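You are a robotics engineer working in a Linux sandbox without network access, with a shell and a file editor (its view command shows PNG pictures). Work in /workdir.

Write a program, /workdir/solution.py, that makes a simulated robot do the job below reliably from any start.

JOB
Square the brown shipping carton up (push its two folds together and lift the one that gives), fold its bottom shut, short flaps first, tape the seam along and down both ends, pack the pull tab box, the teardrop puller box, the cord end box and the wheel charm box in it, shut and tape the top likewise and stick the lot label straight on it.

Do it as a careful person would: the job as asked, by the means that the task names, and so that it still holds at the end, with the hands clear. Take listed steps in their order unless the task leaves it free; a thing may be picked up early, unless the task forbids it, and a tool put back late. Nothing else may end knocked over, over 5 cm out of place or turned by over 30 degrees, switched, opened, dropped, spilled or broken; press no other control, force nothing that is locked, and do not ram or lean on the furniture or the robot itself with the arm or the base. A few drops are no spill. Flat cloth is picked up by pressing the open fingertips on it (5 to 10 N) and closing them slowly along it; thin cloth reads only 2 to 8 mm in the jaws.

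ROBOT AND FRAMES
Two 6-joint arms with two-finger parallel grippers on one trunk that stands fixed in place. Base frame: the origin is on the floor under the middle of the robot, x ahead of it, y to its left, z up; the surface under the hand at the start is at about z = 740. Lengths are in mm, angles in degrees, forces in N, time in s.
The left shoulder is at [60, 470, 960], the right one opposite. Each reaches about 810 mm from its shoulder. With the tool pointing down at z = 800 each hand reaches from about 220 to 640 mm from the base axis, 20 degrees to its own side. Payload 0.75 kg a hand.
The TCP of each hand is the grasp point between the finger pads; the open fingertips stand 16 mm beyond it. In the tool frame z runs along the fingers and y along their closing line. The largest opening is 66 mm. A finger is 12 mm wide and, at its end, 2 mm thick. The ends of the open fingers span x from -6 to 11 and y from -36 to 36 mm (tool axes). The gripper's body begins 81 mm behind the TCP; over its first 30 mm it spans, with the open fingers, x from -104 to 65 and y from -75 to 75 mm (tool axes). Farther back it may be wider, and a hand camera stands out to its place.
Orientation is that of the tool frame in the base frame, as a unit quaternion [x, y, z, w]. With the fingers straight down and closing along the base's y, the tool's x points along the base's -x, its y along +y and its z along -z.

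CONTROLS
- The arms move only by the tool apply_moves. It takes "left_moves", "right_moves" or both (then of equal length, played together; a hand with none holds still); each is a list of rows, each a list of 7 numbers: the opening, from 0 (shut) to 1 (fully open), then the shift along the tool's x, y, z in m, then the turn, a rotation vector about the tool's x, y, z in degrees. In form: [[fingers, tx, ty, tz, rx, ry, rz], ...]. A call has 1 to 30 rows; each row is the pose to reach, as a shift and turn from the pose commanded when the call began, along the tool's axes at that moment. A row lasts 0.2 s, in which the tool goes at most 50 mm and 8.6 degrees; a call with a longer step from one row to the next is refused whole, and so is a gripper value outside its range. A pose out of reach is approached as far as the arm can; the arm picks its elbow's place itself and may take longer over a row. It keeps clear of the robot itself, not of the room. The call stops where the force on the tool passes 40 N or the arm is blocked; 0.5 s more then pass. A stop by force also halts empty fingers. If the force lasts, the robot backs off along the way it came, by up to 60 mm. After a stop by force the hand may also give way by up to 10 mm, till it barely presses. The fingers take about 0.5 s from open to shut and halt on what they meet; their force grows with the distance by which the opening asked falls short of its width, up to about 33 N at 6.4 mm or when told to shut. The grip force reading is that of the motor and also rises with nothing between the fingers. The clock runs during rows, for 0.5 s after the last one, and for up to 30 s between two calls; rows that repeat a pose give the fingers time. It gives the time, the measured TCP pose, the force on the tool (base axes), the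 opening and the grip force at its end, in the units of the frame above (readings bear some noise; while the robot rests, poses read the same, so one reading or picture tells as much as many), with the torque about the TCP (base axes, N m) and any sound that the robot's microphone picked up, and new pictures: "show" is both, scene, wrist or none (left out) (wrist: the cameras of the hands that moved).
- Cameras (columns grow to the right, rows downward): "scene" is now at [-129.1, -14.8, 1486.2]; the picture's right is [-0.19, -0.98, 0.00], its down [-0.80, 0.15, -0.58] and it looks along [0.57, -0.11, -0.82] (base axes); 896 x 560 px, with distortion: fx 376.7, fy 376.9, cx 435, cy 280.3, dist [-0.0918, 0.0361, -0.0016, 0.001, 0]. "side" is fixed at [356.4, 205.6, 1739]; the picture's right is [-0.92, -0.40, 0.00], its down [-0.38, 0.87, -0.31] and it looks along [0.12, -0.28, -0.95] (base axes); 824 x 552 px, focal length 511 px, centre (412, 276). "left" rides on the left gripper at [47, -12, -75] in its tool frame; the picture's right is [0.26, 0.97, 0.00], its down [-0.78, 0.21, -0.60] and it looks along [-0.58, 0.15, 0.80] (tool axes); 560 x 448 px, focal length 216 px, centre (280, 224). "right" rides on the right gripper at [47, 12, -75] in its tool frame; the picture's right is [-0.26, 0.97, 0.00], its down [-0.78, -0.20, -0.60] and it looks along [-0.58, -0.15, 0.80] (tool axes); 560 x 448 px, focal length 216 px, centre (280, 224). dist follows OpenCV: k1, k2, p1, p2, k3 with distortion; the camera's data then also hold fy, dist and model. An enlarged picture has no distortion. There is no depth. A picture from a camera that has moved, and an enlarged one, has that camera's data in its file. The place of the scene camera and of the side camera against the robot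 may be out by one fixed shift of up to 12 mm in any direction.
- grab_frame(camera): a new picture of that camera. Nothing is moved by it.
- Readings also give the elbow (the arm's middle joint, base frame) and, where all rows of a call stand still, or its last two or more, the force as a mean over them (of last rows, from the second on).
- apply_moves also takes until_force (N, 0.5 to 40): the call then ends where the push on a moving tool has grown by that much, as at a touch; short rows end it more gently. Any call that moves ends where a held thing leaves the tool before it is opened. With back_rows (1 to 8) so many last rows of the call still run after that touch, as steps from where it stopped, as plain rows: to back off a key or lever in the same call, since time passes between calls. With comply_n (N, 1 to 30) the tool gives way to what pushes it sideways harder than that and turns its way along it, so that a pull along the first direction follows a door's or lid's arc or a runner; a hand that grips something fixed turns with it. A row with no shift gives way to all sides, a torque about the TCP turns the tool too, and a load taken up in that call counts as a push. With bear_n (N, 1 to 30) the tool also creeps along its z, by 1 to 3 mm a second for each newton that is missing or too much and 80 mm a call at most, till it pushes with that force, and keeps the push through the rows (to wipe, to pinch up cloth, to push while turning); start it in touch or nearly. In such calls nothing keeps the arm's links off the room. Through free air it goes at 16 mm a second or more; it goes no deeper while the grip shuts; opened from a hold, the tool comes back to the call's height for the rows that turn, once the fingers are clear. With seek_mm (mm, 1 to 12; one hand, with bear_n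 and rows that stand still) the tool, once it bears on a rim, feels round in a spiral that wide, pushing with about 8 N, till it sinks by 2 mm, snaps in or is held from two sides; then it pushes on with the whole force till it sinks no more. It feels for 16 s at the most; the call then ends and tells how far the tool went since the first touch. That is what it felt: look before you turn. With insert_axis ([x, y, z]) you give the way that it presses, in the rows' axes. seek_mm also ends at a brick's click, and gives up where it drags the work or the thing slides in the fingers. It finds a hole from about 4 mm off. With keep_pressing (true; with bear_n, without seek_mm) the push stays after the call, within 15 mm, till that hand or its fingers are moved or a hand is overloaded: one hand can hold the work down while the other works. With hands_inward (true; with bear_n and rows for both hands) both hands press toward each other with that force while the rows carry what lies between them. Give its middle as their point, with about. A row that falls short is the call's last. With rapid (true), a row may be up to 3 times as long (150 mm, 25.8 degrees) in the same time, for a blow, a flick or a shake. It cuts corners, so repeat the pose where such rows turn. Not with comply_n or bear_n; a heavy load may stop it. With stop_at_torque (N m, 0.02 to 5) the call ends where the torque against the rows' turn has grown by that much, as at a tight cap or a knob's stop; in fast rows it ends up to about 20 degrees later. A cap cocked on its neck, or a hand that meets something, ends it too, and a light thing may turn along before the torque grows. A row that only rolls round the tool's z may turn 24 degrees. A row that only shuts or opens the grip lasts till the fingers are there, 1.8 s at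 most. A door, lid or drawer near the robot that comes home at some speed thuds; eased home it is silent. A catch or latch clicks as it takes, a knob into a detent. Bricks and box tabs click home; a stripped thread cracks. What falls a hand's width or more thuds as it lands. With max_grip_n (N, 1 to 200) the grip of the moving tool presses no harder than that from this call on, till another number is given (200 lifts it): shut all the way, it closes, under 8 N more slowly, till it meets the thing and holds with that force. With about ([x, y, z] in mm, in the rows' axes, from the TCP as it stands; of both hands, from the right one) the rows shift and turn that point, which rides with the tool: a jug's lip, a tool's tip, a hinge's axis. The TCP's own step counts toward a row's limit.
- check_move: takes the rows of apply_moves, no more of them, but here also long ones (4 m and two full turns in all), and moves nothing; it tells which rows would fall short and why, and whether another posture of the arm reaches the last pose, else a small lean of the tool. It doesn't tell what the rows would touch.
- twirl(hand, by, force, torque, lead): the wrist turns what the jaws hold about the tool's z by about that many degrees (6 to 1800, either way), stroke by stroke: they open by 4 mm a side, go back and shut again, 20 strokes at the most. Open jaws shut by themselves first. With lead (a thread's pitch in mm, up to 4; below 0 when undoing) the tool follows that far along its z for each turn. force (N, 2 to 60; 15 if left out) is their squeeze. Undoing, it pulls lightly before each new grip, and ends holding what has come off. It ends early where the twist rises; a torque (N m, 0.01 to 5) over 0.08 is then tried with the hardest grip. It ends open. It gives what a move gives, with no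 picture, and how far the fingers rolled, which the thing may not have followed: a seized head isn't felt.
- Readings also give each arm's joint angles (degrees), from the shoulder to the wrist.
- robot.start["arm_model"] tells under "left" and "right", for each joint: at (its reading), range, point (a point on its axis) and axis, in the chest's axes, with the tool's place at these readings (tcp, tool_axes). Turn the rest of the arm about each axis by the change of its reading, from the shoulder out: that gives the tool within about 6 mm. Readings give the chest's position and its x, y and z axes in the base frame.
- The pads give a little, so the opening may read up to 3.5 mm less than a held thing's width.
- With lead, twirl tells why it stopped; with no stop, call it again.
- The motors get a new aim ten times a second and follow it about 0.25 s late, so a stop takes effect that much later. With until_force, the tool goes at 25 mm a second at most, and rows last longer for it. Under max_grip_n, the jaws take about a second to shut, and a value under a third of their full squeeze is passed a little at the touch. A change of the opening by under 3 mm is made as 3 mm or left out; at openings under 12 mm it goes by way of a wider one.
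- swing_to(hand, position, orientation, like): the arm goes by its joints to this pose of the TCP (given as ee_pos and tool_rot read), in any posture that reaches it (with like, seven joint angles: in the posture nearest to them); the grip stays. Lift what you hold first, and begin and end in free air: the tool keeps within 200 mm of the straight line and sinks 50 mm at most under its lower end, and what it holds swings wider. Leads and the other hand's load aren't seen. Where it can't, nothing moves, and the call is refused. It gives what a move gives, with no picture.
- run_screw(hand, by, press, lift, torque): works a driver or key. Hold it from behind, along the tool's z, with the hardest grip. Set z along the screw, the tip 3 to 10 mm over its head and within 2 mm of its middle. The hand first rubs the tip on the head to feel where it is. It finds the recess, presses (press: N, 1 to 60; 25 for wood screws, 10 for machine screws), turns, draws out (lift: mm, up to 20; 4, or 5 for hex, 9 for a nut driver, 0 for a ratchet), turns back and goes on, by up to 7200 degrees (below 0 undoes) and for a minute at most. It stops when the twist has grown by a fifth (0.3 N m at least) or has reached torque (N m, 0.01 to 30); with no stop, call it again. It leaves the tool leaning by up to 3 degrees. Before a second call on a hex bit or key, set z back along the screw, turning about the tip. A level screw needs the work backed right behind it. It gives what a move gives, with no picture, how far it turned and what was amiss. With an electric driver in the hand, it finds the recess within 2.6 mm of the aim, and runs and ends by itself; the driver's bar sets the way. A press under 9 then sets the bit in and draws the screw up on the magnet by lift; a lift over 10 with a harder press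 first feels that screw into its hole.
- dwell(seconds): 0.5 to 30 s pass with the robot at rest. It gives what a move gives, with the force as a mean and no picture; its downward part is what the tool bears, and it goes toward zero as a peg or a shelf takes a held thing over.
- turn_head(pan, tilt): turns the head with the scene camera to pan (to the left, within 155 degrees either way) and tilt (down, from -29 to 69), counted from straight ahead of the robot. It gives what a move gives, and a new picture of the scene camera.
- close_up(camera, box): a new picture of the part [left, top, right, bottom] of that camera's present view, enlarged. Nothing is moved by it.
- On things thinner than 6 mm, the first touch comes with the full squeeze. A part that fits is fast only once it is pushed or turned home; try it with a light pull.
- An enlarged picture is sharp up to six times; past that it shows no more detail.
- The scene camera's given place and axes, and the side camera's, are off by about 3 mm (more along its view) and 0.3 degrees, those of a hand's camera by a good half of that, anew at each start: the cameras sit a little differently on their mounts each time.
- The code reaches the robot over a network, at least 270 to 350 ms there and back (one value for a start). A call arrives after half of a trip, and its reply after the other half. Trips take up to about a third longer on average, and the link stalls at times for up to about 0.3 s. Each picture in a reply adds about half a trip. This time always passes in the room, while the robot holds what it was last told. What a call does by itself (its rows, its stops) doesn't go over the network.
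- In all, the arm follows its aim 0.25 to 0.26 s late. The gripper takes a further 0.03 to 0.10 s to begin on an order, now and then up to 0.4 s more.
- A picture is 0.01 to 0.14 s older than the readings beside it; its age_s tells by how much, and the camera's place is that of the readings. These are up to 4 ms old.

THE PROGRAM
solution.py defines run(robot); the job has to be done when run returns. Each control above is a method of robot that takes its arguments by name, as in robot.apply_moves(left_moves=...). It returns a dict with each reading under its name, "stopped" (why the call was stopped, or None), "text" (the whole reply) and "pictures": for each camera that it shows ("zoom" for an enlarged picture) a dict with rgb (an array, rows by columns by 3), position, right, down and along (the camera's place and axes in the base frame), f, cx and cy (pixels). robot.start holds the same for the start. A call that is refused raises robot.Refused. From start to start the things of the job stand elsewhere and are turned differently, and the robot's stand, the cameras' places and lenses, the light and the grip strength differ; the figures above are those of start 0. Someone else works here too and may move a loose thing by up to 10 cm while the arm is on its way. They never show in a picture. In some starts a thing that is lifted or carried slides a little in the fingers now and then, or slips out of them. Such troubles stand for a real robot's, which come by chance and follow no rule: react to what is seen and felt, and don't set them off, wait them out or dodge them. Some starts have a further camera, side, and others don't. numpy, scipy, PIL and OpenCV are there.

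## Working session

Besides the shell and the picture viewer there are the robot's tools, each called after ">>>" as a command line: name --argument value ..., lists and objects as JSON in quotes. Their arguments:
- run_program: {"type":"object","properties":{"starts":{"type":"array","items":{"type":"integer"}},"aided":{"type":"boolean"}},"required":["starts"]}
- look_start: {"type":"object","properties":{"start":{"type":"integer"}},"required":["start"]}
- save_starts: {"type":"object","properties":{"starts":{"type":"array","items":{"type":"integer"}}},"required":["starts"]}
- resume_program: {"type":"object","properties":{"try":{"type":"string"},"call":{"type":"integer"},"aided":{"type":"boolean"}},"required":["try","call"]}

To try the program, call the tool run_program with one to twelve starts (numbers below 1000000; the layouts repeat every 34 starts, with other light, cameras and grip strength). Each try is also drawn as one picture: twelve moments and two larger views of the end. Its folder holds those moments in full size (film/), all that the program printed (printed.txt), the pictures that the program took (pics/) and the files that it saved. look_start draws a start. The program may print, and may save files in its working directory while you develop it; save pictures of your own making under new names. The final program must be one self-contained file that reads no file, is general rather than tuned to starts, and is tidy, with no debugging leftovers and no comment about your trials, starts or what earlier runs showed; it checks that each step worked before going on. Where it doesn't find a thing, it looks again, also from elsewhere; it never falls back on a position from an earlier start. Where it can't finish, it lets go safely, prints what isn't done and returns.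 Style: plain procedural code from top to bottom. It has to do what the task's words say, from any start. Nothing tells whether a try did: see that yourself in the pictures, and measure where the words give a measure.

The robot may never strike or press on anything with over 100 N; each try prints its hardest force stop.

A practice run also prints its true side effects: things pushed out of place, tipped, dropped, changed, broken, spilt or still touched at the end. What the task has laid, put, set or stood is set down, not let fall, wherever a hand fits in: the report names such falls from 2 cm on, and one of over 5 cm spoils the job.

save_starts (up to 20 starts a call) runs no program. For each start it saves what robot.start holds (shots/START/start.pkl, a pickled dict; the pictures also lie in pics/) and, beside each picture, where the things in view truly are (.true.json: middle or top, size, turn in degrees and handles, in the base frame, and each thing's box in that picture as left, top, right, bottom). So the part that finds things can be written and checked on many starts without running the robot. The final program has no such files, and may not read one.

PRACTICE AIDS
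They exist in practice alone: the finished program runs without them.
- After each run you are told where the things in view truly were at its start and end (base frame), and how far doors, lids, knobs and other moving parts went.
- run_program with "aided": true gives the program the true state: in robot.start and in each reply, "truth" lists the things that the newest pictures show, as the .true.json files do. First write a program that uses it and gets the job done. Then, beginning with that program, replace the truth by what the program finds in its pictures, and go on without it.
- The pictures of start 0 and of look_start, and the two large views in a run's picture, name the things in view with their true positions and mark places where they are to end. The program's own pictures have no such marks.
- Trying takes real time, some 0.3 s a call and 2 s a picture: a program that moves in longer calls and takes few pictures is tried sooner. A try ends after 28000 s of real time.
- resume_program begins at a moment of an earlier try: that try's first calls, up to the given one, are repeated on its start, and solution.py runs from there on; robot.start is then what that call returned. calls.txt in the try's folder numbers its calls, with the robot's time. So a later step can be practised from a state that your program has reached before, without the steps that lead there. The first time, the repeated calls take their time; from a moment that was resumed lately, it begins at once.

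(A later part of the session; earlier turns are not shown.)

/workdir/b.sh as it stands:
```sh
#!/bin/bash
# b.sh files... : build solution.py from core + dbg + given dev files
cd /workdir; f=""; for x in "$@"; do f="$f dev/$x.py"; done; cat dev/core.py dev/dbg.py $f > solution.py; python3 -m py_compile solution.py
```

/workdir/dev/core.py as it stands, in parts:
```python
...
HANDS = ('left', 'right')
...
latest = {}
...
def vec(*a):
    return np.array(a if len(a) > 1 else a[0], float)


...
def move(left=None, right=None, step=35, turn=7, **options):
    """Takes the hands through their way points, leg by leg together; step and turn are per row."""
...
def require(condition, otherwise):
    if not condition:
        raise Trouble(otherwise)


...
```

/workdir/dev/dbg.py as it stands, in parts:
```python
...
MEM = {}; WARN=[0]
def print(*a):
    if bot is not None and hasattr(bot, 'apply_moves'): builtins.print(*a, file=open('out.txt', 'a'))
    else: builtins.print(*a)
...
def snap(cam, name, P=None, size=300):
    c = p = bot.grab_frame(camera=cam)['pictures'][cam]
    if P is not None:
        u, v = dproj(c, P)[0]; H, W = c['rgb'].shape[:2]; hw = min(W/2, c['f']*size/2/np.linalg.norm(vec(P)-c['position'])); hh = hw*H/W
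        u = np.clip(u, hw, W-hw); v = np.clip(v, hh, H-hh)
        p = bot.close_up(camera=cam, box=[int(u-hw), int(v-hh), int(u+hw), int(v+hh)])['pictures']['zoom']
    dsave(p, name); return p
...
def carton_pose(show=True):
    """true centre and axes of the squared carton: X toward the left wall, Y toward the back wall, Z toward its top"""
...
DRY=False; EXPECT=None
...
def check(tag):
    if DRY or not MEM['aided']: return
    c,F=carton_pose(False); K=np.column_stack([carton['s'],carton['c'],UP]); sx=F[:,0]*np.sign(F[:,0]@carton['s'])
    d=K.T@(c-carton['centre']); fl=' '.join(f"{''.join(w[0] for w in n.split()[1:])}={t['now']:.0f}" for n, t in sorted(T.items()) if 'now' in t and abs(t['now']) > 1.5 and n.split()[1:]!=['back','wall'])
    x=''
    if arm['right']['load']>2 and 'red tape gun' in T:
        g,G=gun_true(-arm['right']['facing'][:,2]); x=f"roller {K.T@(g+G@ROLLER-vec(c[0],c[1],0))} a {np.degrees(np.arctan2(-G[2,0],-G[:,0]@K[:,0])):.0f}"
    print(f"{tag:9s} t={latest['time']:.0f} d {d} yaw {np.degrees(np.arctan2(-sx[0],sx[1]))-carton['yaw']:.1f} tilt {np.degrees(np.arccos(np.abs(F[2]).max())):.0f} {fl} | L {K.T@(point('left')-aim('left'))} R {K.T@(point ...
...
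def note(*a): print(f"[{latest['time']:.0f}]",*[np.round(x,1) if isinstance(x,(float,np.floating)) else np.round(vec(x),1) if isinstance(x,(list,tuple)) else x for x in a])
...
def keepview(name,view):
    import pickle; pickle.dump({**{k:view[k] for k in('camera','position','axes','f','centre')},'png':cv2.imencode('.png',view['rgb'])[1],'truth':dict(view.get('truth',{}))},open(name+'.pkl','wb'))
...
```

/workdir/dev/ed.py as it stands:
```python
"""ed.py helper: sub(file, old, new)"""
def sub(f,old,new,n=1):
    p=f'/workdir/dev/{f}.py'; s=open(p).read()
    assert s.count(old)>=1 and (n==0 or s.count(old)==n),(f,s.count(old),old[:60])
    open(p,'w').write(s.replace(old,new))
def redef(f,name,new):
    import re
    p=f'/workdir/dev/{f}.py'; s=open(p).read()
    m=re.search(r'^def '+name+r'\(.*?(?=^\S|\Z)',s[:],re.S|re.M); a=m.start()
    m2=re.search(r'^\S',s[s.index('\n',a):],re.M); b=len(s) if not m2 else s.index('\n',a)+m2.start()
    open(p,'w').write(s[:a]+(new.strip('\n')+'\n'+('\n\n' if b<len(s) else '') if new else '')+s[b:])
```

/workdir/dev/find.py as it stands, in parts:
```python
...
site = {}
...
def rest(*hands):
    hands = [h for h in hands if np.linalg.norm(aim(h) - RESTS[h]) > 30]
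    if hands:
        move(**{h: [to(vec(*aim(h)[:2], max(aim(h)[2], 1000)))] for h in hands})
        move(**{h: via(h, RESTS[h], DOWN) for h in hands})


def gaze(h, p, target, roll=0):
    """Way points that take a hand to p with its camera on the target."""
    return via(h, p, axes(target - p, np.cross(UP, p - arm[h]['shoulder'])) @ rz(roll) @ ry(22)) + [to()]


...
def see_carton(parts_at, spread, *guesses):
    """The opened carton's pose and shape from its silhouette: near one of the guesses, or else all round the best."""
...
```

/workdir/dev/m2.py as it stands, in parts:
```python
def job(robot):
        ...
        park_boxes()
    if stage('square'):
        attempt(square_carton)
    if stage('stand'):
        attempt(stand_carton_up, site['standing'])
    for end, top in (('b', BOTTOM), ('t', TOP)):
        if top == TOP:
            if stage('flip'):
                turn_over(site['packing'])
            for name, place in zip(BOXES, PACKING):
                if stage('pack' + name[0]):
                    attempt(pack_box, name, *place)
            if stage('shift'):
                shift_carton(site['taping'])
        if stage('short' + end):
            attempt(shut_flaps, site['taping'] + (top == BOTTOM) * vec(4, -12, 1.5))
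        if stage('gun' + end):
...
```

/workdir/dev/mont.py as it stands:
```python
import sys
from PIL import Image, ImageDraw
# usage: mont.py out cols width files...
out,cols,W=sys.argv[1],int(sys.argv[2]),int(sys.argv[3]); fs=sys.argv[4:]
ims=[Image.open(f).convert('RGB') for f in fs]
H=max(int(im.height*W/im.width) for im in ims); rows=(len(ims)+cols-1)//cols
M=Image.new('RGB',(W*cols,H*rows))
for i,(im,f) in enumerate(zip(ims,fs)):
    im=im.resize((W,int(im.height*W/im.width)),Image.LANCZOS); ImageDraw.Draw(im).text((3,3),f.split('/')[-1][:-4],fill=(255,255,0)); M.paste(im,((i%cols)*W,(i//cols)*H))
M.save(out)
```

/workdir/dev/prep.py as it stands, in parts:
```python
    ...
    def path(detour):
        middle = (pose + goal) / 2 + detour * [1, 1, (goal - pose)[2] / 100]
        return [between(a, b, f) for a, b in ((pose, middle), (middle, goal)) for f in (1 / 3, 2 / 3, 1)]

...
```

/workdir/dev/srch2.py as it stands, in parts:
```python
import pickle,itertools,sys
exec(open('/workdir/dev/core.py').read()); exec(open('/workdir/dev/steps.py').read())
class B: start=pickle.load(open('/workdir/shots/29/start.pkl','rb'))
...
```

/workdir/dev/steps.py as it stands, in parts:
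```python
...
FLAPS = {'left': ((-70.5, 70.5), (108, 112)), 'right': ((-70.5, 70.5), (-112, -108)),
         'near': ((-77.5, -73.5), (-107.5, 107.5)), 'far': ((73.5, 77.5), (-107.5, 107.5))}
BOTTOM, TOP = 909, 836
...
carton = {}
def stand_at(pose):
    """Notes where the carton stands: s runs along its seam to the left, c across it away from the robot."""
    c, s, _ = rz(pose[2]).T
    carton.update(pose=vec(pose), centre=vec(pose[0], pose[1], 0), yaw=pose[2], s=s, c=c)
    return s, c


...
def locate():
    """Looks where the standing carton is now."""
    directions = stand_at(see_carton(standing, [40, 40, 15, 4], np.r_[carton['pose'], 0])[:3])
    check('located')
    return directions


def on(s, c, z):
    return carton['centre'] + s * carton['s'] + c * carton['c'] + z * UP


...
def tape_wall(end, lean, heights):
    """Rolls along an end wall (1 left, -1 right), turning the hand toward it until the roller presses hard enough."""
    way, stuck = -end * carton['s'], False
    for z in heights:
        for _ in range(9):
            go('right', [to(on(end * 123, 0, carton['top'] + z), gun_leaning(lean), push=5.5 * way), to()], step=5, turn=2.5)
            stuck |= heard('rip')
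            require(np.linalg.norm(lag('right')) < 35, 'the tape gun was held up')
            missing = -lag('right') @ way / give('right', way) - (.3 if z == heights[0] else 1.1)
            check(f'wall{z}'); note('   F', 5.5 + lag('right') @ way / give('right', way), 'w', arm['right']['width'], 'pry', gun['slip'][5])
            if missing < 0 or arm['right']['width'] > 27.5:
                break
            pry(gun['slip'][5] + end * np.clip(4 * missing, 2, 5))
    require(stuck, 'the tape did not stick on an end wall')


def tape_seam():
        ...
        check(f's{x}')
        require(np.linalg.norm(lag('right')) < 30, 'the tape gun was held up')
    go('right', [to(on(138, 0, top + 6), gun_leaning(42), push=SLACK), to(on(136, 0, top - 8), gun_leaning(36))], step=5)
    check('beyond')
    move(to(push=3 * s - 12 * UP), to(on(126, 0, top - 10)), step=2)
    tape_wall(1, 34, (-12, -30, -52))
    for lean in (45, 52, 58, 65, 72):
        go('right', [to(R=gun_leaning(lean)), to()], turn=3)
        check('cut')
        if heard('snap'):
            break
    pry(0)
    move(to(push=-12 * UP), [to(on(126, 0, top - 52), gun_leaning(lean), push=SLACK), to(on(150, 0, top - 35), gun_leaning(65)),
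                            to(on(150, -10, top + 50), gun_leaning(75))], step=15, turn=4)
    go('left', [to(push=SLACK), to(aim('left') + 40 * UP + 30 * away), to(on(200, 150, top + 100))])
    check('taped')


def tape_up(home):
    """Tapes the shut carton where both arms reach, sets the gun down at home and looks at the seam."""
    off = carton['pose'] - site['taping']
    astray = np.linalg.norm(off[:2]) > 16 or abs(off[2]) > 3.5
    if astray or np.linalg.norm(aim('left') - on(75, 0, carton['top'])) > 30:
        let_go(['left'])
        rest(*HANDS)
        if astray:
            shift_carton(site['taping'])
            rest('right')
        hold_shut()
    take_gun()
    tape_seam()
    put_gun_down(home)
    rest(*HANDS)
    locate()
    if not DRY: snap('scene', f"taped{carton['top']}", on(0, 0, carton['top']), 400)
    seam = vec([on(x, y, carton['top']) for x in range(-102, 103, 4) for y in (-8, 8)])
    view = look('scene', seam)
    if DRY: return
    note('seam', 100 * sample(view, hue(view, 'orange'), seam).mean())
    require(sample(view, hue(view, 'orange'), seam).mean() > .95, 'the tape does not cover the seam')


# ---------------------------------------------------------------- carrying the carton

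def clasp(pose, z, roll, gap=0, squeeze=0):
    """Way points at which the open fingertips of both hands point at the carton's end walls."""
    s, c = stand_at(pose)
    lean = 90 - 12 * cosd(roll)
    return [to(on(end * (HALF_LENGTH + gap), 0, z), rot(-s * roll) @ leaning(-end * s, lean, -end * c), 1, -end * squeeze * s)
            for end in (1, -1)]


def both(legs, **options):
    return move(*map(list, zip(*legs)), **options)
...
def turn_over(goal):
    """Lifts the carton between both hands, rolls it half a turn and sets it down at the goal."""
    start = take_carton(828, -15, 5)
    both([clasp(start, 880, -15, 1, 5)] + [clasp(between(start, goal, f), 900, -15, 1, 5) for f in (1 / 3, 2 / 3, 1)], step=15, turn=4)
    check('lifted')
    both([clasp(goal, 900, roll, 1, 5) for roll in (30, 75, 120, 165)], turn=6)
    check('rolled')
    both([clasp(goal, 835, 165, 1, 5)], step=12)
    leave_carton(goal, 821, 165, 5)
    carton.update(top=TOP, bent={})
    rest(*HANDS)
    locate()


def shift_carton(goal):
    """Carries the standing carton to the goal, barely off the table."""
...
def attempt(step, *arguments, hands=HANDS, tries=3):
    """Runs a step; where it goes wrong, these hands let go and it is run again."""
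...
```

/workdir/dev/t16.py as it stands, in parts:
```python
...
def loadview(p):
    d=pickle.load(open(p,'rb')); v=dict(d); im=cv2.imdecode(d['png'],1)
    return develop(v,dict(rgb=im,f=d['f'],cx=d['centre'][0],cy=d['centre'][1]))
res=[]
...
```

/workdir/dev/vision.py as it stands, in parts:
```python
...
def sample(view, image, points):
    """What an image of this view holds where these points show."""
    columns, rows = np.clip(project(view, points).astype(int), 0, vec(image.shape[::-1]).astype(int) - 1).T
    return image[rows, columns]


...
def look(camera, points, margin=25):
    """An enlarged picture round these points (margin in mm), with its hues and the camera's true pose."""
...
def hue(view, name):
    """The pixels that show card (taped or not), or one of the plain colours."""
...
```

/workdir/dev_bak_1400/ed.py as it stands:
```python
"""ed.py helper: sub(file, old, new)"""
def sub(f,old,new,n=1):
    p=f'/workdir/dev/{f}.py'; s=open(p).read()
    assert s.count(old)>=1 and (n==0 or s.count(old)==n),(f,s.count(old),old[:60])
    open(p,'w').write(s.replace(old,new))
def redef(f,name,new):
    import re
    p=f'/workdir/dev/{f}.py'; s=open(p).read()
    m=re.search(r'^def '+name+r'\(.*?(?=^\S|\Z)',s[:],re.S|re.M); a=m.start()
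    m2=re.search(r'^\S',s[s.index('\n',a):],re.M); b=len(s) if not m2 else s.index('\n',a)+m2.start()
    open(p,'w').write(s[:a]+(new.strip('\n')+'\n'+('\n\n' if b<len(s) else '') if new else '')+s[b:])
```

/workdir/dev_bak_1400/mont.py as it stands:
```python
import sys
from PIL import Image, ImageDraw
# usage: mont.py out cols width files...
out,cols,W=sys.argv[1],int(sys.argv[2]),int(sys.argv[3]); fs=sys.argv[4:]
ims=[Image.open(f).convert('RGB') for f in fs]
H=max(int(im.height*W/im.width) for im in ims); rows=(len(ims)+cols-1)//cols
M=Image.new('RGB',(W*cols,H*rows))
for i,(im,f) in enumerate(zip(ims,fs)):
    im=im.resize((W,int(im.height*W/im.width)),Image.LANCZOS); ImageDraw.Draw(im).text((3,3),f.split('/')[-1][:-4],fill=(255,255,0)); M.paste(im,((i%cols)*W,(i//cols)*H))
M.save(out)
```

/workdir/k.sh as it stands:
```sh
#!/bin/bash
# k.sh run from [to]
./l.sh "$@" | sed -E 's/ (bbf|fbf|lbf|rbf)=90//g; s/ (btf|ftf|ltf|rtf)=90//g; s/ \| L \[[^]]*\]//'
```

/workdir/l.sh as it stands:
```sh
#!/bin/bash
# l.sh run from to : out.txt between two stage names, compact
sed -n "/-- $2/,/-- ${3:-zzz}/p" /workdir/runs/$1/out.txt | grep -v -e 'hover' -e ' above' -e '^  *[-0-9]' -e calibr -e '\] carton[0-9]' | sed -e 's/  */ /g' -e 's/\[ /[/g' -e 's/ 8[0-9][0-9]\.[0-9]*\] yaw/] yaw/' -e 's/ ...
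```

```bash
cd /workdir; CUT=150 ./k.sh 087_start43 shortb | grep -v -e ' F -*[0-9]' -e 'gun true' -e 'heard: rip' -e '^wall' -e '^located' -e '^cut' | sed -n '/^shorts/,$p' | head -120
```

```text
shorts t=493 d [10.1 -8.4] yaw -1.5 lbf=88 rbf=92 R [-0. -0.5 1.6] 
near 48 t=508 d [0.1 0.6] yaw -0.6 btf=2 fbf=44 lbf=89 rbf=92 R [-0.8 0.3 1.7] 
near 76 t=516 d [4. 0.1] yaw 0.5 fbf=72 lbf=88 rbf=92 R [-0.7 1.9 2.6] 
near off t=519 d [3.8 -0.8] yaw 0.1 fbf=71 lbf=88 rbf=92 R [-0.9 1.6 -0.7] 
near t=522 d [5.1 -0.1] yaw 0.2 tilt 1 rbf=92 R [-1.1 1.7 -0.8] 
far t=539 d [0.2 0.7] yaw 0.2 bbf=70 rbf=92 R [-1.3 -0.3 1.6] 
lifted t=542 d [1.2 0.9] yaw -0.1 bbf=71 btf=3 fbf=80 lbf=89 rbf=92 R [-1.2 -0.5 1.4] 
both t=546 d [1.2 1.] yaw -0.1 bbf=71 fbf=80 lbf=89 rbf=92 R [-1.2 -0.5 1.4] 
out t=550 d [-1.4 -1.3] yaw -0.1 bbf=66 fbf=68 lbf=88 rbf=92 R [-0.8 0. -0.3] 
shut t=553 d [-0.4 -7.8] yaw 0.5 rbf=92 R [-0.9 0.1 1.3] 
[553] gapes 98.0 100.0
[558] -- gunb
clasped t=586 d [0.1 -1.2] yaw 0.4 tilt 1 bbf=51 fbf=52 lbf=87 rbf=92 R [1.8 2.8 2.8] 
down t=590 d [-0.4 0.8] yaw 0.1 bbf=51 fbf=50 lbf=87 rbf=92 R [1.9 4.4 4.5] 
shut t=615 d [-0.1 -2.7] yaw -0.2 rbf=92 R [-1.3 -1.5 -0.9] 
[615] gapes 98.2 100.0
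[646] gun11 [-5.1 -0.9 -3.1 -0.8 4.9 -0.3] share 0.71
[657] gun13 [-5.3 -0.7 -3. -0.9 4.8 -0.7] share 0.65
gun t=666 d [-0.6 -2.3] yaw 0.2 rbf=92 R [-1.9 -0.7 -2. ] roller [-143. -0.6 855.5] a 92
over t=710 d [-0.3 -2.2] yaw 0.1 rbf=91 R [-2.3 1.8 0.6] roller [-104.7 6. 922.2] a 91
edge t=714 d [-1. -2.8] yaw 0.1 rbf=91 R [3.6 2.2 4.7] roller [-87.7 2.5 920.6] a 92
half t=725 d [-0.8 -2.5] yaw 0.2 rbf=91 R [3.5 1.3 3.5] roller [1.3 -2.5 920.3] a 92
s60 t=730 d [-0.2 -2.] yaw 0.1 rbf=91 R [-2.7 -5.1 -1.3] roller [41.4 -2.2 920.8] a 59
s92 t=733 d [-0.2 -2.1] yaw 0.1 rbf=91 R [-0.4 -7.5 -7.6] roller [73.8 -5.4 920.5] a 42
s112 t=737 d [-0.2 -2.1] yaw 0.1 rbf=91 R [0.2 -7.5 -9.1] roller [92.1 -4.8 921.4] a 40
s132 t=740 d [-0.2 -2.1] yaw 0.1 rbf=91 R [7.1 -3.4 -9.4] roller [133.6 0.2 908.7] a 47
beyond t=744 d [-0.2 -2.1] yaw 0.1 rbf=91 R [0.4 6. 9.8] roller [129.8 9.2 909.6] a 36
 >> heard: snap
taped t=786 d [-2.4 -1.4] yaw 1.4 R [-2. 6.1 4.6] roller [178.6 0.2 953.4] a 84
[796] gun14 [-16.9 -0.4 -3.8 -0.3 3.9 0.3] share 0.73
[820] seam 100.0
[826] -- flip
clasped t=842 d [-0.8 -0.8] yaw 0.2 rbf=91 R [0.1 2.6 2.4] 
lifted t=848 d [-1.4 -2.3 935. ] yaw 0.1 tilt 1 rbf=91 R [1.1 0.3 1.6] 
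rolled t=857 d [-3. 4.4] yaw 0.2 tilt 6 R [1. 2.1 1.8] 
down t=862 d [-2.4 5.8] yaw -0.2 tilt 5 R [0.8 2.6 2.1] 
[878] -- packp
[897] lifted pull in hand [15.9 2.8 -5. ] w 51.7
[920] packed pull [-0.7 7.2 -0.3]
[926] -- packt
[945] lifted teard in hand [15.3 0.6 -3. ] w 51.7
[965] packed teard [-3.3 -1.2 -0.1]
[970] -- packc
 >> stopped in row 8 (left hand): the held thing left the tool
Trying again, as the cord end box slipped out of the hand.
[999] search cord end box
[1026] lifted cord in hand [-3.9 -2.4 -6.1] w 51.0
[1037] parked cord [2. 4. 1.]
[1064] lifted cord in hand [13.7 1.4 -3.4] w 51.0
[1086] packed cord [1. 0.9 -0.1]
[1092] -- packw
[1111] lifted wheel in hand [16.5 -0.7 -2.9] w 51.7
[1133] packed wheel [-0.5 0.9 -0.1]
[1138] -- shift
clasped t=1152 d [-0.7 1.] yaw 0.0 ltf=3 rtf=3 R [2.4 2.6 0.5] 
down t=1158 d [-0.4 1.7] yaw 0.2 ltf=3 R [1.5 4.8 5.6] 
[1168] -- shortt
creased t=1186 d [-1.2 2.] yaw -0.1 rtf=14 R [0.4 0.7 0.9] 
pushed t=1201 d [-0.2 -1.] yaw -0.1 rtf=95 R [-1.8 -5.8 -7.1] 
[1215] straddle [-1.9 -1.4 -1.9]
 >> stopped in row 3 (right hand): the held thing left the tool
straddled t=1221 d [0.9 -1.9] yaw 0.1 btf=-3 rtf=147 R [5.4 2. 4.2] 
left pushed t=1228 d [0.9 -1.9] yaw 0.2 btf=-2 ltf=84 rtf=110 R [3.1 1.8 1.6] 
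shorts t=1231 d [0.9 -1.9] yaw 0.2 ltf=85 rtf=88 R [-0.2 -0.5 1.1] 
near 48 t=1246 d [-0.8 -0.4] yaw 0.7 btf=44 ltf=88 rtf=88 R [-0.1 -0.6 0.2] 
near 76 t=1255 d [-0.6 -0.3] yaw 0.8 btf=72 ltf=88 rtf=88 R [0.1 0.6 1.6] 
near off t=1258 d [-2.2 -0.9] yaw 0.2 btf=69 ltf=88 rtf=88 R [-2.6 0.9 2.5] 
near t=1261 d [-2.1 -1.2] yaw 0.1 R [-2.9 0.7 3.2] 
far t=1276 d [-1.7 -0.8] yaw 0.2 ftf=70 R [-3. -1.3 0.9] 
lifted t=1280 d [-1.7 -0.7] yaw 0.3 btf=80 ftf=70 ltf=89 rtf=89 R [-2.9 -1.3 0.8] 
both t=1283 d [-1.8 -0.7] yaw 0.3 btf=80 ftf=70 ltf=89 rtf=89 R [-3. -1.3 0.8] 
out t=1288 d [-2.2 -1.] yaw 0.0 btf=67 ftf=66 ltf=88 rtf=88 R [-0.7 1.3 0.7] 
shut t=1290 d [-1.9 -2.] yaw 0.7 R [-0.6 1.8 2. ] 
[1290] gapes 106.3 100.0
[1296] -- gunt
[1322] gun30 [0.3 -0.7 -1.4 -0.3 1.1 -0.3] share 0.83
[1333] gun32 [-4.2 -0.4 -1.8 -0.5 0.5 -0.1] share 0.66
gun t=1338 d [-1.3 -1.2] yaw 0.3 R [0.6 0.3 0.4] roller [-139.3 2.9 783.9] a 92
 >> heard: snap, rip, snap, rip
over t=1383 d [-1.5 -1.3] yaw 0.4 R [-1.2 1.8 1.8] roller [-100.8 -0.5 847.7] a 91
edge t=1388 d [-1.5 -1.3] yaw 0.4 R [0.9 4.9 6.4] roller [-90.8 1.3 846.7] a 91
half t=1398 d [-1.3 -1.2] yaw 0.3 R [3.9 3.9 5.1] roller [5.4 0.2 846.1] a 93
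s60 t=1402 d [-1.3 -1.2] yaw 0.3 R [-5. -1.3 0.3] roller [40.6 1. 845.8] a 59
s92 t=1406 d [-1.3 -1.2] yaw 0.3 R [-2.5 -5.2 -4.8] roller [73.1 -2.6 846.5] a 43
s112 t=1409 d [-1.3 -1.2] yaw 0.3 R [-2.6 -4.8 -5.6] roller [94.1 -3.3 845.5] a 4
s132 t=1412 d [-1.3 -1.2] yaw 0.3 R [5.9 -3.8 -8.5] roller [131.4 0. 835.4] a 47
beyond t=1416 d [-1.3 -1.2] yaw 0.3 R [4.3 4.8 6.4] roller [134.4 9.2 830.2] a 37
 >> heard: snap, rip
 >> heard: snap
taped t=1457 d [-1.4 -1.2] yaw 0.4 R [-0.7 4.3 3.5] roller [179.1 1.7 876.5] a 85
[1468] gun33 [-16.5 -0.2 -2.3 0.1 1.1 0.3] share 0.73
[1492] seam 100.0
[1498] -- home
[1500] -- label
[1531] peeled [226.7 268.3 906. ] yaw 68.1 38 [874. 938.] w 0.0
[1553] laid [-5.9 30. 844. ] yaw 0.1 3 [835. 854.] w 0.0
[1578] stuck [-3.1 31.1 835. ] yaw 0.1 0 [835. 836.] w 13.2
[1588] label [409. -84.6 112. ] [410.5 -88.4 112. ]
[1588] ALL DONE
```

View /workdir/runs/087_start43/film.png

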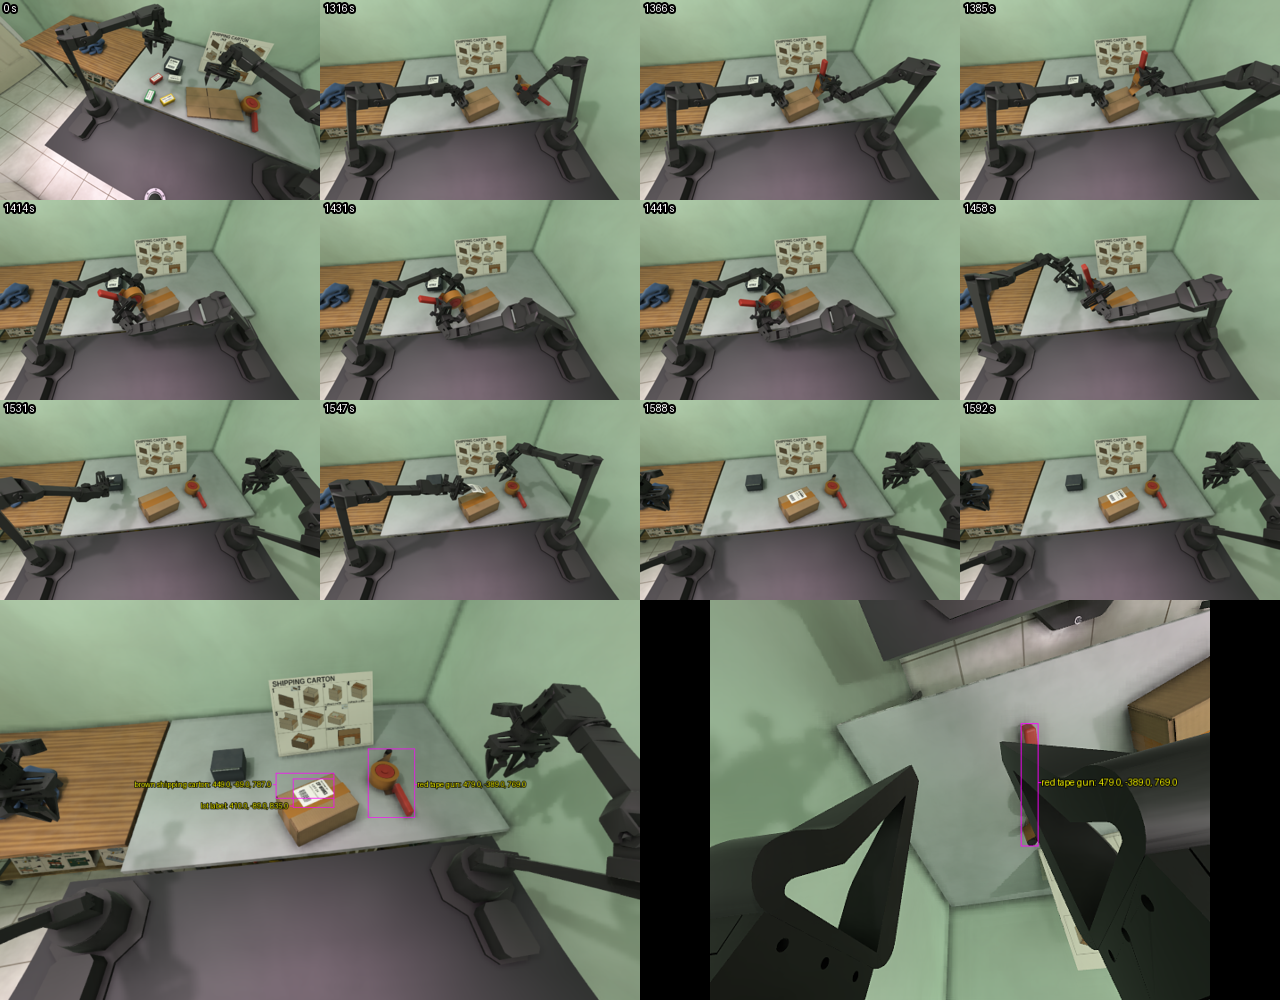

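```bash
cd /workdir; ls runs/087_start43 | grep -v -e carton -e gun | tr '\n' ' '; python3 dev/mont.py v/a.png 3 520 runs/087_start43/taped909.png runs/087_start43/taped836.png runs/087_start43/end.png; CUT=150 ./k.sh 087_start43 gunt home | grep -v -e 'gun true' -e '^located' | sed -n '/^gun /,/^over/p' | cut -c1-120 | awk '{printf "%s%s", $0, (/^wall/?"":"\n")}' | sed 's/d \[[^]]*\] yaw [-0-9.]* //' 
```

```text
calls.txt end.json end.png film film.png log.txt marks.txt out.txt packedc.pkl packedp.pkl packedt.pkl packedw.pkl pics printed.txt solution.py taped836.json taped836.png taped909.json taped909.png gun t=1338 R [0.6 0.3 0.4] roller [-139.3 2.9 783.9] a 92
 >> heard: rip
wall-46 t=1343 R [11.8 -2.8 0.1] roller [-125.7 0.2 788.1] a [1343] F 3.9 w 22.7 pry 0.0
wall-46 t=1347 R [13.2 -2.2 1.2] roller [-126. -0.2 788.8] a[1347] F 3.7 w 24.0 pry -5.0
wall-46 t=1351 R [9.9 -0.1 2.6] roller [-124.7 -0.2 789.3] a[1351] F 4.2 w 25.1 pry -10.0
wall-46 t=1355 R [7.7 1.9 4.1] roller [-127.2 0. 790.2] a 87[1355] F 4.5 w 26.4 pry -14.1
wall-46 t=1358 R [5.1 2.7 4.1] roller [-124.8 1. 790. ] a 88[1358] F 4.8 w 27.1 pry -17.0
wall-46 t=1362 R [2.3 2.9 3.5] roller [-125.1 2.7 789.2] a 8[1362] F 5.2 w 27.5 pry -19.0
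wall-46 t=1365 R [-0.6 3.2 2.8] roller [-125.4 4.3 788.8] a [1365] F 5.6 w 27.9 pry -21.0
 >> heard: snap, rip, snap, rip
wall-30 t=1369 R [1.5 0.1 -0.8] roller [-126.4 -1.7 801. ] a[1369] F 5.3 w 28.4 pry -21.0
 >> heard: rip
wall-14 t=1373 R [2. -0.3 -2. ] roller [-125.5 0.5 815.7] a [1373] F 5.2 w 28.4 pry -21.0
wall2 t=1377 R [2.8 0.1 -0. ] roller [-115.9 3.5 841.4] a 93[1377] F 5.1 w 28.4 pry -21.0
over t=1383 R [-1.2 1.8 1.8] roller [-100.8 -0.5 847.7] a 91
```

View /workdir/v/a.png

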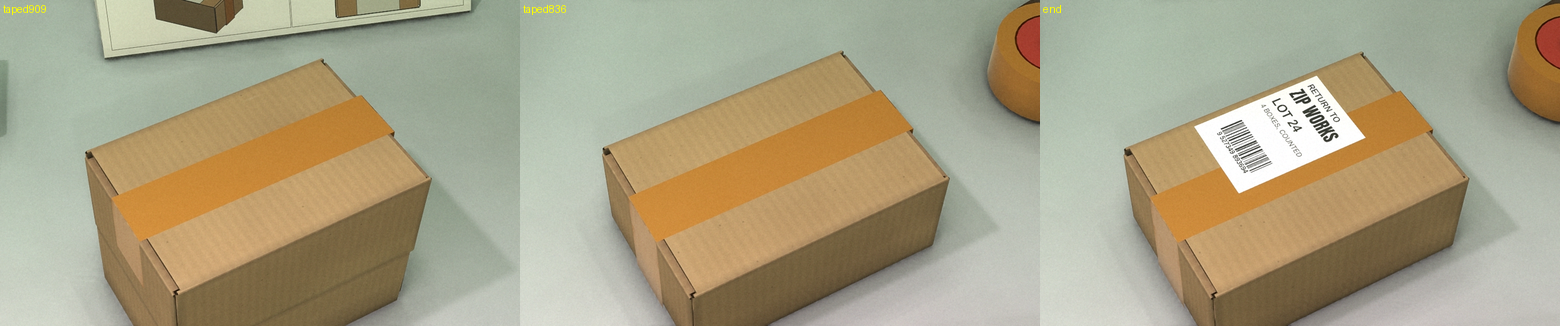

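```bash
cd /workdir; awk '$1>=968 && $1<=1030' runs/087_start43/log.txt | cut -c1-190; grep -l "left the tool" runs/*/out.txt | wc -l; grep -h "slipped out" runs/*/out.txt | sort | uniq -c; grep -c . /dev/null; grep -l "slipped out" runs/*/out.txt; grep -l thud runs/*/out.txt | tr '\n' ' '
```

```text
968 pack_box:1465 in_carton:1446 l [336 74 965] e[1.3 -0.6 1.3] r[-0 -0 0] F[7 -15 0] w65.8 q[62 18 83 -18 70 65]
973 pack_box:1459 take_box:1786 hover:876 l [336 74 965] e[1.2 -0.3 1.6] r[-0 -0 0] F[6 -11 1] w65.8 q[62 18 83 -18 69 65]
979 pack_box:1459 take_box:1786 hover:877 l [364 381 830] e[0.2 -0.3 1 ] r[0 0 -0] F[3 0 6] w65.8 q[4 7 128 28 46 -106]
982 pack_box:1459 take_box:1791 l [367 355 786] e[-0.9 1.6 0.8] r[0 0 -0] F[-2 1 5] w65.8 q[8 15 129 33 38 -108]
983 pack_box:1459 take_box:1792 settle:315 l [367 355 786] e[0.7 -0.8 -0.7] r[0 -0 -0] F[-0 2 4] w65.8 q[8 16 129 34 37 -109]
984 pack_box:1459 take_box:1792 settle:315 l [367 355 786] e[-0.1 -1.7 0.1] r[-0 -0 0] F[9 -3 -6] w65.8 q[8 16 129 34 38 -109]
985 pack_box:1459 take_box:1792 settle:315 l [367 355 786] e[1.6 -1 1.3] r[-0 -0 0] F[-1 -0 -7] w65.8 q[8 15 128 34 38 -109]
989 pack_box:1459 take_box:1793 l [367 355 760] e[1.6 -0.2 -2.4] r[-0 -0 0] F[-0 1 6] w51.0 q[8 21 129 38 33 -114]
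994 pack_box:1459 take_box:1797 l [369 355 913] e[0.5 0.3 0 ] r[0 -0 0] F[10 -2 -1] w0.0 q[8 -2 121 23 59 -93]
997 let_go:1555 l [369 370 1000] e[1.2 0.5 -0.2] r[-0 -0 -0] F[1 -1 -6] w0.0 q[5 -8 110 21 76 -89] | r [241 -521 1042] e[1.9 0.1 0.7] r[0 -0 -0] F[-5 0 -4] w65.8 q[-15 -33 120 -0 92 -15]
1001 pack_box:1458 park_box:1850 find:858 sightings:849 rest:819 l [370 371 1000] e[-1 0.2 0.7] r[0 -0 -0] F[1 -1 -2] w0.0 q[5 -8 110 21 77 -89]
1004 pack_box:1458 park_box:1850 find:858 sightings:849 rest:820 l [240 520 1040] e[0.2 0 -0.4] r[0 0 0] F[6 1 3] w0.0 q[-15 -32 120 -0 92 -15]
1009 pack_box:1458 park_box:1866 take_box:1786 hover:876 l [240 520 1040] e[-0.9 0.2 -0.7] r[0 0 0] F[5 1 3] w0.0 q[-15 -32 120 -0 92 -15]
1014 pack_box:1458 park_box:1866 take_box:1786 hover:877 l [382 372 820] e[0.4 1.1 -0.3] r[0 0 0] F[2 1 4] w66.0 q[-4 15 126 47 51 -127]
1017 pack_box:1458 park_box:1866 take_box:1791 l [387 327 786] e[0.7 0.8 0.2] r[0 -0 -0] F[-7 2 4] w66.0 q[4 21 126 55 44 -129]
1018 pack_box:1458 park_box:1866 take_box:1792 settle:315 l [387 327 786] e[-0.6 -1.7 -0.5] r[-0 0 0] F[3 -0 4] w66.0 q[4 22 126 56 44 -129]
1019 pack_box:1458 park_box:1866 take_box:1792 settle:315 l [387 327 786] e[0.7 0.9 -1.1] r[0 -0 -0] F[9 0 -7] w66.0 q[4 22 126 55 43 -129]
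1020 pack_box:1458 park_box:1866 take_box:1792 settle:315 l [387 327 786] e[-0.3 -1 0.4] r[-0 -0 0] F[10 -1 -7] w66.0 q[4 21 126 56 44 -130]
1024 pack_box:1458 park_box:1866 take_box:1793 l [387 327 750] e[1.8 0.9 0.3] r[-0 -0 0] F[-4 1 5] w51.0 q[4 28 125 61 41 -137]
1026 pack_box:1458 park_box:1866 take_box:1797 l [387 327 812] e[0.4 1 -0.2] r[-0 0 0] F[-0 0 -9] w51.0 q[4 17 125 52 47 -124]
1028 pack_box:1458 park_box:1867 put_box:1805 l [290 287 814] e[1.4 1.3 -0.5] r[0 -0 -0] F[7 -2 -6] w51.0 q[15 6 144 63 39 -129]
1029 pack_box:1458 park_box:1867 put_box:1806 settle:315 l [290 287 814] e[-0.5 -0.1 0.2] r[0 -0 0] F[6 -2 -5] w51.0 q[15 6 144 63 38 -129]
17
      2 Trying again, as the cord end box slipped out of the hand.
0
runs/075_start29/out.txt
runs/087_start43/out.txt
runs/080_start35/out.txt runs/080_start49/out.txt runs/080_start54/out.txt runs/086_start35/out.txt runs/086_start49/out.txt runs/086_start52/out.txt 
```

```bash
cd /workdir; grep -B3 -A6 "slipped out" runs/075_start29/out.txt | cut -c1-170; t=$(grep -A1 "slipped out" runs/075_start29/out.txt | tail -1); grep -n " w0.0" runs/075_start29/log.txt | grep -e take_box -e put_box | cut -c1-200; ls runs/087_start43/pics | sed -n '1,400p' | tr '\n' ' ' | cut -c1-1500; sed -n '/ 99[0-9]\.[0-9] s/p' runs/087_start43/calls.txt
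```

```text
[148] search cord end box
[166] hover cord  [-1.8  0.4 -0.5] [-1.5  1.5  0.5]
   >> stopped in row 5 (left hand): the held thing left the tool; the commanded pose is now the measured one
Trying again, as the cord end box slipped out of the hand.
   !! limit left [ 492.   140.8 1015.9] [ 30.3  47.2  26.6  20.4 108.  -93.2]
[202] hover cord  [-2.4  1.3  0. ] [-1.7  3.9  0.5]
[212] lifted cord  in hand [ 12.8  -3.2 -15.3] tilt 0 w 51.1
[221] above cord  in hand [  9.2   0.6 -11. ] tilt 1 w 51.1
[230] parked cord  [0. 0. 0.]
[240] hover pull  [-0.4  1.6  0. ] [-2.6  2.   0.5]
46:181 park_boxes:1704 park_box:1689 take_box:1651 l [481 127 823] e[0.5 -0.5 1.2] r[-0 -0 -0] F[20 -12 -3] w0.0 q[32 49 59 20 76 -103]
1001_zoom.json 1001_zoom.png 1002_scene.json 1002_scene.png 1003_right.json 1003_right.png 1004_scene.json 1004_scene.png 1005_side.json 1005_side.png 1007_scene.json 1007_scene.png 1008_side.json 1008_side.png 1009_scene.json 1009_scene.png 1010_side.json 1010_side.png 1013_scene.json 1013_scene.png 1014_side.json 1014_side.png 1015_scene.json 1015_scene.png 1016_side.json 1016_side.png 1018_scene.json 1018_scene.png 1019_side.json 1019_side.png 1020_scene.json 1020_scene.png 1021_side.json 1021_side.png 1023_scene.json 1023_scene.png 1024_side.json 1024_side.png 1025_scene.json 1025_scene.png 1026_side.json 1026_side.png 1028_scene.json 1028_scene.png 1029_side.json 1029_side.png 1030_scene.json 1030_scene.png 1031_side.json 1031_side.png 1033_scene.json 1033_scene.png 1034_side.json 1034_side.png 1035_scene.json 1035_scene.png 1036_side.json 1036_side.png 1038_scene.json 1038_scene.png 1039_side.json 1039_side.png 1040_scene.json 1040_scene.png 1041_side.json 1041_side.png 1043_scene.json 1043_scene.png 1044_side.json 1044_side.png 1045_scene.json 1045_scene.png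 1046_side.json 1046_side.png 1048_scene.json 1048_scene.png 1049_side.json 1049_side.png 1050_scene.json 1050_scene.png 1051_side.json 1051_side.png 1053_scene.json 1053_scene.png 1054_side.json 1054_side.png 1055_scene.json 1055_scene.png 1056_side.json 1056_side.png 1058_scene.json 1058_scene.png 1059_side.json 1059_side.png 1060_scene.json 1060_scene.png 1061_side.json 1061_side.png 1063_scene.json 1063_scene.pn
708 991.9 s apply_moves
709 993.0 s swing_to
710 994.0 s swing_to
711 996.9 s apply_moves
712 997.9 s swing_to
713 999.0 s swing_to
714 999.3 s close_up
```

```bash
cd /workdir
python3 - <<'E'
import sys; sys.path.insert(0,'dev')
from ed import *
s=open('dev/steps.py').read()
a=s.index("    rest(*HANDS)\n    locate()\n    if not DRY: snap('scene', f\"taped"); b=s.index("# ---------------------------------------------------------------- carrying")
s=s[:a]+'''    rest(*HANDS)
    locate()
    if not DRY: snap('scene', f"taped{carton['top']}", on(0, 0, carton['top']), 400)
    require(taped_share(carton['top']) > .95, 'the tape does not cover the seam')
    look_at_ends()


def taped_share(top):
    """The share of a seam at that height that shows tape."""
    if DRY: return float(top == carton['top'])
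    seam = vec([on(x, y, top) for x in range(-102, 103, 4) for y in (-8, 8)])
    view = look('scene', seam)
    note('seam', 100 * sample(view, hue(view, 'orange'), seam).mean())
    return sample(view, hue(view, 'orange'), seam).mean()


def look_at_ends():
    """Looks with both hands' cameras whether the tape goes down the end walls."""
    top = carton['top']
    move(*[gaze(h, on(end * 235, -10, top + 85), on(end * 114, 0, top - 25)) for h, end in zip(HANDS, (1, -1))])
    for h, end in zip(HANDS, (1, -1)):
        if DRY: continue
        view = look(h, vec([on(end * 114, y, top - z) for y in (-70, 70) for z in (0, 90)]), 10)
        view['truth'] = dict(pose=carton['pose'], top=top, end=end)  # dbg
        keepview(f'end{top}{h[0]}{int(latest["time"])}', view)
    rest(*HANDS)


'''+s[b:]
open('dev/steps.py','w').write(s)
sub('steps','''    carton.update(top=TOP, bent={})
    rest(*HANDS)
    locate()
''','''    rest(*HANDS)
    locate()
    require(taped_share(BOTTOM) < .5, 'the carton was not turned over')
    carton.update(top=TOP, bent={})
    locate()
''')
sub('steps',"if DRY: return float(top == carton['top'])","if DRY: return 1")
sub('steps',"    check('located')\n","")
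sub('steps',"""check(f'wall{z}'); note(""","""note(f'wall{z}', """)
sub('steps',"        check('cut')\n","")
sub('m2',"turn_over(site['packing'])","attempt(turn_over, site['packing'])")
sub('m2',"shift_carton(site['taping'])","attempt(shift_carton, site['taping'])")
sub('dbg',"""    c,F=carton_pose(False); K=np.column_stack([carton['s']""","""    MEM['side']=False; c,F=carton_pose(False); K=np.column_stack([carton['s']""")
E
grep -n "wall{z}" dev/steps.py; ./b.sh vision find steps prep m2; python3 dev/dry.py 29 15 | cut -c1-170 | grep -v tape_seam
```

```text
319:            note(f'wall{z}', '   F', 5.5 + lag('right') @ way / give('right', way), 'w', arm['right']['width'], 'pry', gun['slip'][5])
== layout 29
SLIDE cord end box [ 557.  146. -133.] [ 507.  146. -133.]
L attempt:1584 stand_carton_up:2047 r [462. -45. 988.] [ 39.  33.  57.  24.  70. -56.] jump 23
== layout 15
L park_box:1883 take_box:1814 l [601.  66. 856.] [ 33.  55.  37.  13.  60. -75.] elbow 37
L park_box:1884 put_box:1822 l [434. 275. 850.] [ 18.  16. 107.  25.  51. -87.] elbow 37
L attempt:1584 stand_carton_up:2047 r [478. -45. 988.] [ 38.  37.  51.  24.  73. -55.] pitch 12 jump 38
L take_box:1803 hover:876 l [601. 267. 830.] [ 13.  53.  47.  21.  79. -93.] elbow 36
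L pack_box:1476 take_box:1814 l [595. 238. 955.] [ 16.  47.  36.  20.  95. -84.] elbow 36
L pack_box:1480 put_box:1822 l [407.  49. 955.] [44. 33. 55. -6. 83. 17.] elbow 36
```

```bash
cd /workdir; cat dev/t16.py | head -20; sed -n '/-- flip/,/-- packp/p' runs/087_start43/out.txt | grep carton
```

```text
import pickle,glob,sys,builtins
for f in ('core','vision','find','steps','prep'): exec(open(f'/workdir/dev/{f}.py').read())
np.set_printoptions(precision=1,suppress=True,linewidth=200)
def loadview(p):
    d=pickle.load(open(p,'rb')); v=dict(d); im=cv2.imdecode(d['png'],1)
    return develop(v,dict(rgb=im,f=d['f'],cx=d['centre'][0],cy=d['centre'][1]))
res=[]
def noteview(tag,view,mask,parts,shape,support,guess): res.append((shape,support))
if __name__=='__main__':
  for run,n,top,bent in [('075_start29',6,909,{}),('075_start29',7,909,{}),('075_start29',8,909,{}),('075_start29',9,909,{'right':1}),('075_start29',16,836,{}),('075_start29',18,836,{}),('075_start29',22,836,{}),('075_start29',24,836,{'right':1}),('075_start6',6,909,{}),('075_start6',8,909,{}),('075_start6',9,909,{'right':1}),('075_start0',7,909,{}),('075_start0',9,909,{'right':1})]:
    v=loadview(f'/workdir/runs/{run}/carton{n:02d}.pkl'); look=lambda *a:v; carton.update(top=top,bent=bent); T=v['truth']
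    see_carton(standing,[40,40,15,4],T['guess']); t=T.get('C inside') or {}
    print(run,n,'old',T['pose'],'new',res[-1][0],'%.2f'%res[-1][1],'true',t.get('top'),t.get('yaw'))
  def note(*a): print(*a)
  DRY=False
  for run,n,top in [('080_start44',14,909),('080_start52',13,909),('075_start29',11,909),('075_start29',26,836),('075_start6',11,909),('075_start0',13,909),('075_start29',29,836)]:
    v=loadview(f'/workdir/runs/{run}/carton{n:02d}.pkl'); look=lambda *a:v; carton.update(top=top,bent=dict.fromkeys(FLAPS))
    g=[l for l in open(f'/workdir/runs/{run}/out.txt') if f'carton{n:02d}' in l][0].split('[')[2].split(']')[0]; stand_at(vec(list(map(float,g.split())))[:3]); print(run,n,gapes())
[826] carton16 [381.3 -98.2  22.5  -0.2] share 0.92
[874] carton17 [380.4  47.5  -2.3   0.4] share 0.99
```

```bash
cd /workdir; cat > dev/t18.py <<'E'
import sys; sys.path.insert(0,'/workdir/dev')
src=open('/workdir/dev/t16.py').read().split("if __name__")[0]; exec(src)
def note(*a): print(*a)
DRY=False
for n,pose in ((17,(380.4,47.5,-2.3)),(18,(380.4,47.5,-2.3)),(16,(381.3,-98.2,22.5))):
    v=loadview(f'/workdir/runs/087_start43/carton{n:02d}.pkl'); look=lambda *a:v; carton.update(top=909,bent=dict.fromkeys(FLAPS)); stand_at(vec(pose))
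    see_carton(standing,[40,40,15,4],np.r_[pose,0]); print(res[-1]); taped_share(909)
E
python3 dev/t18.py
```

```text
(array([380.5,  47.4,  -2.5,   0.6]), np.float64(0.9200394866732478))
seam 0.0
(array([380.5,  47.4,  -2.5,   0.6]), np.float64(0.9270216962524654))
seam 0.0
(array([381.3, -98.2,  22.5,  -0.2]), np.float64(0.9115151515151515))
seam 100.0
```

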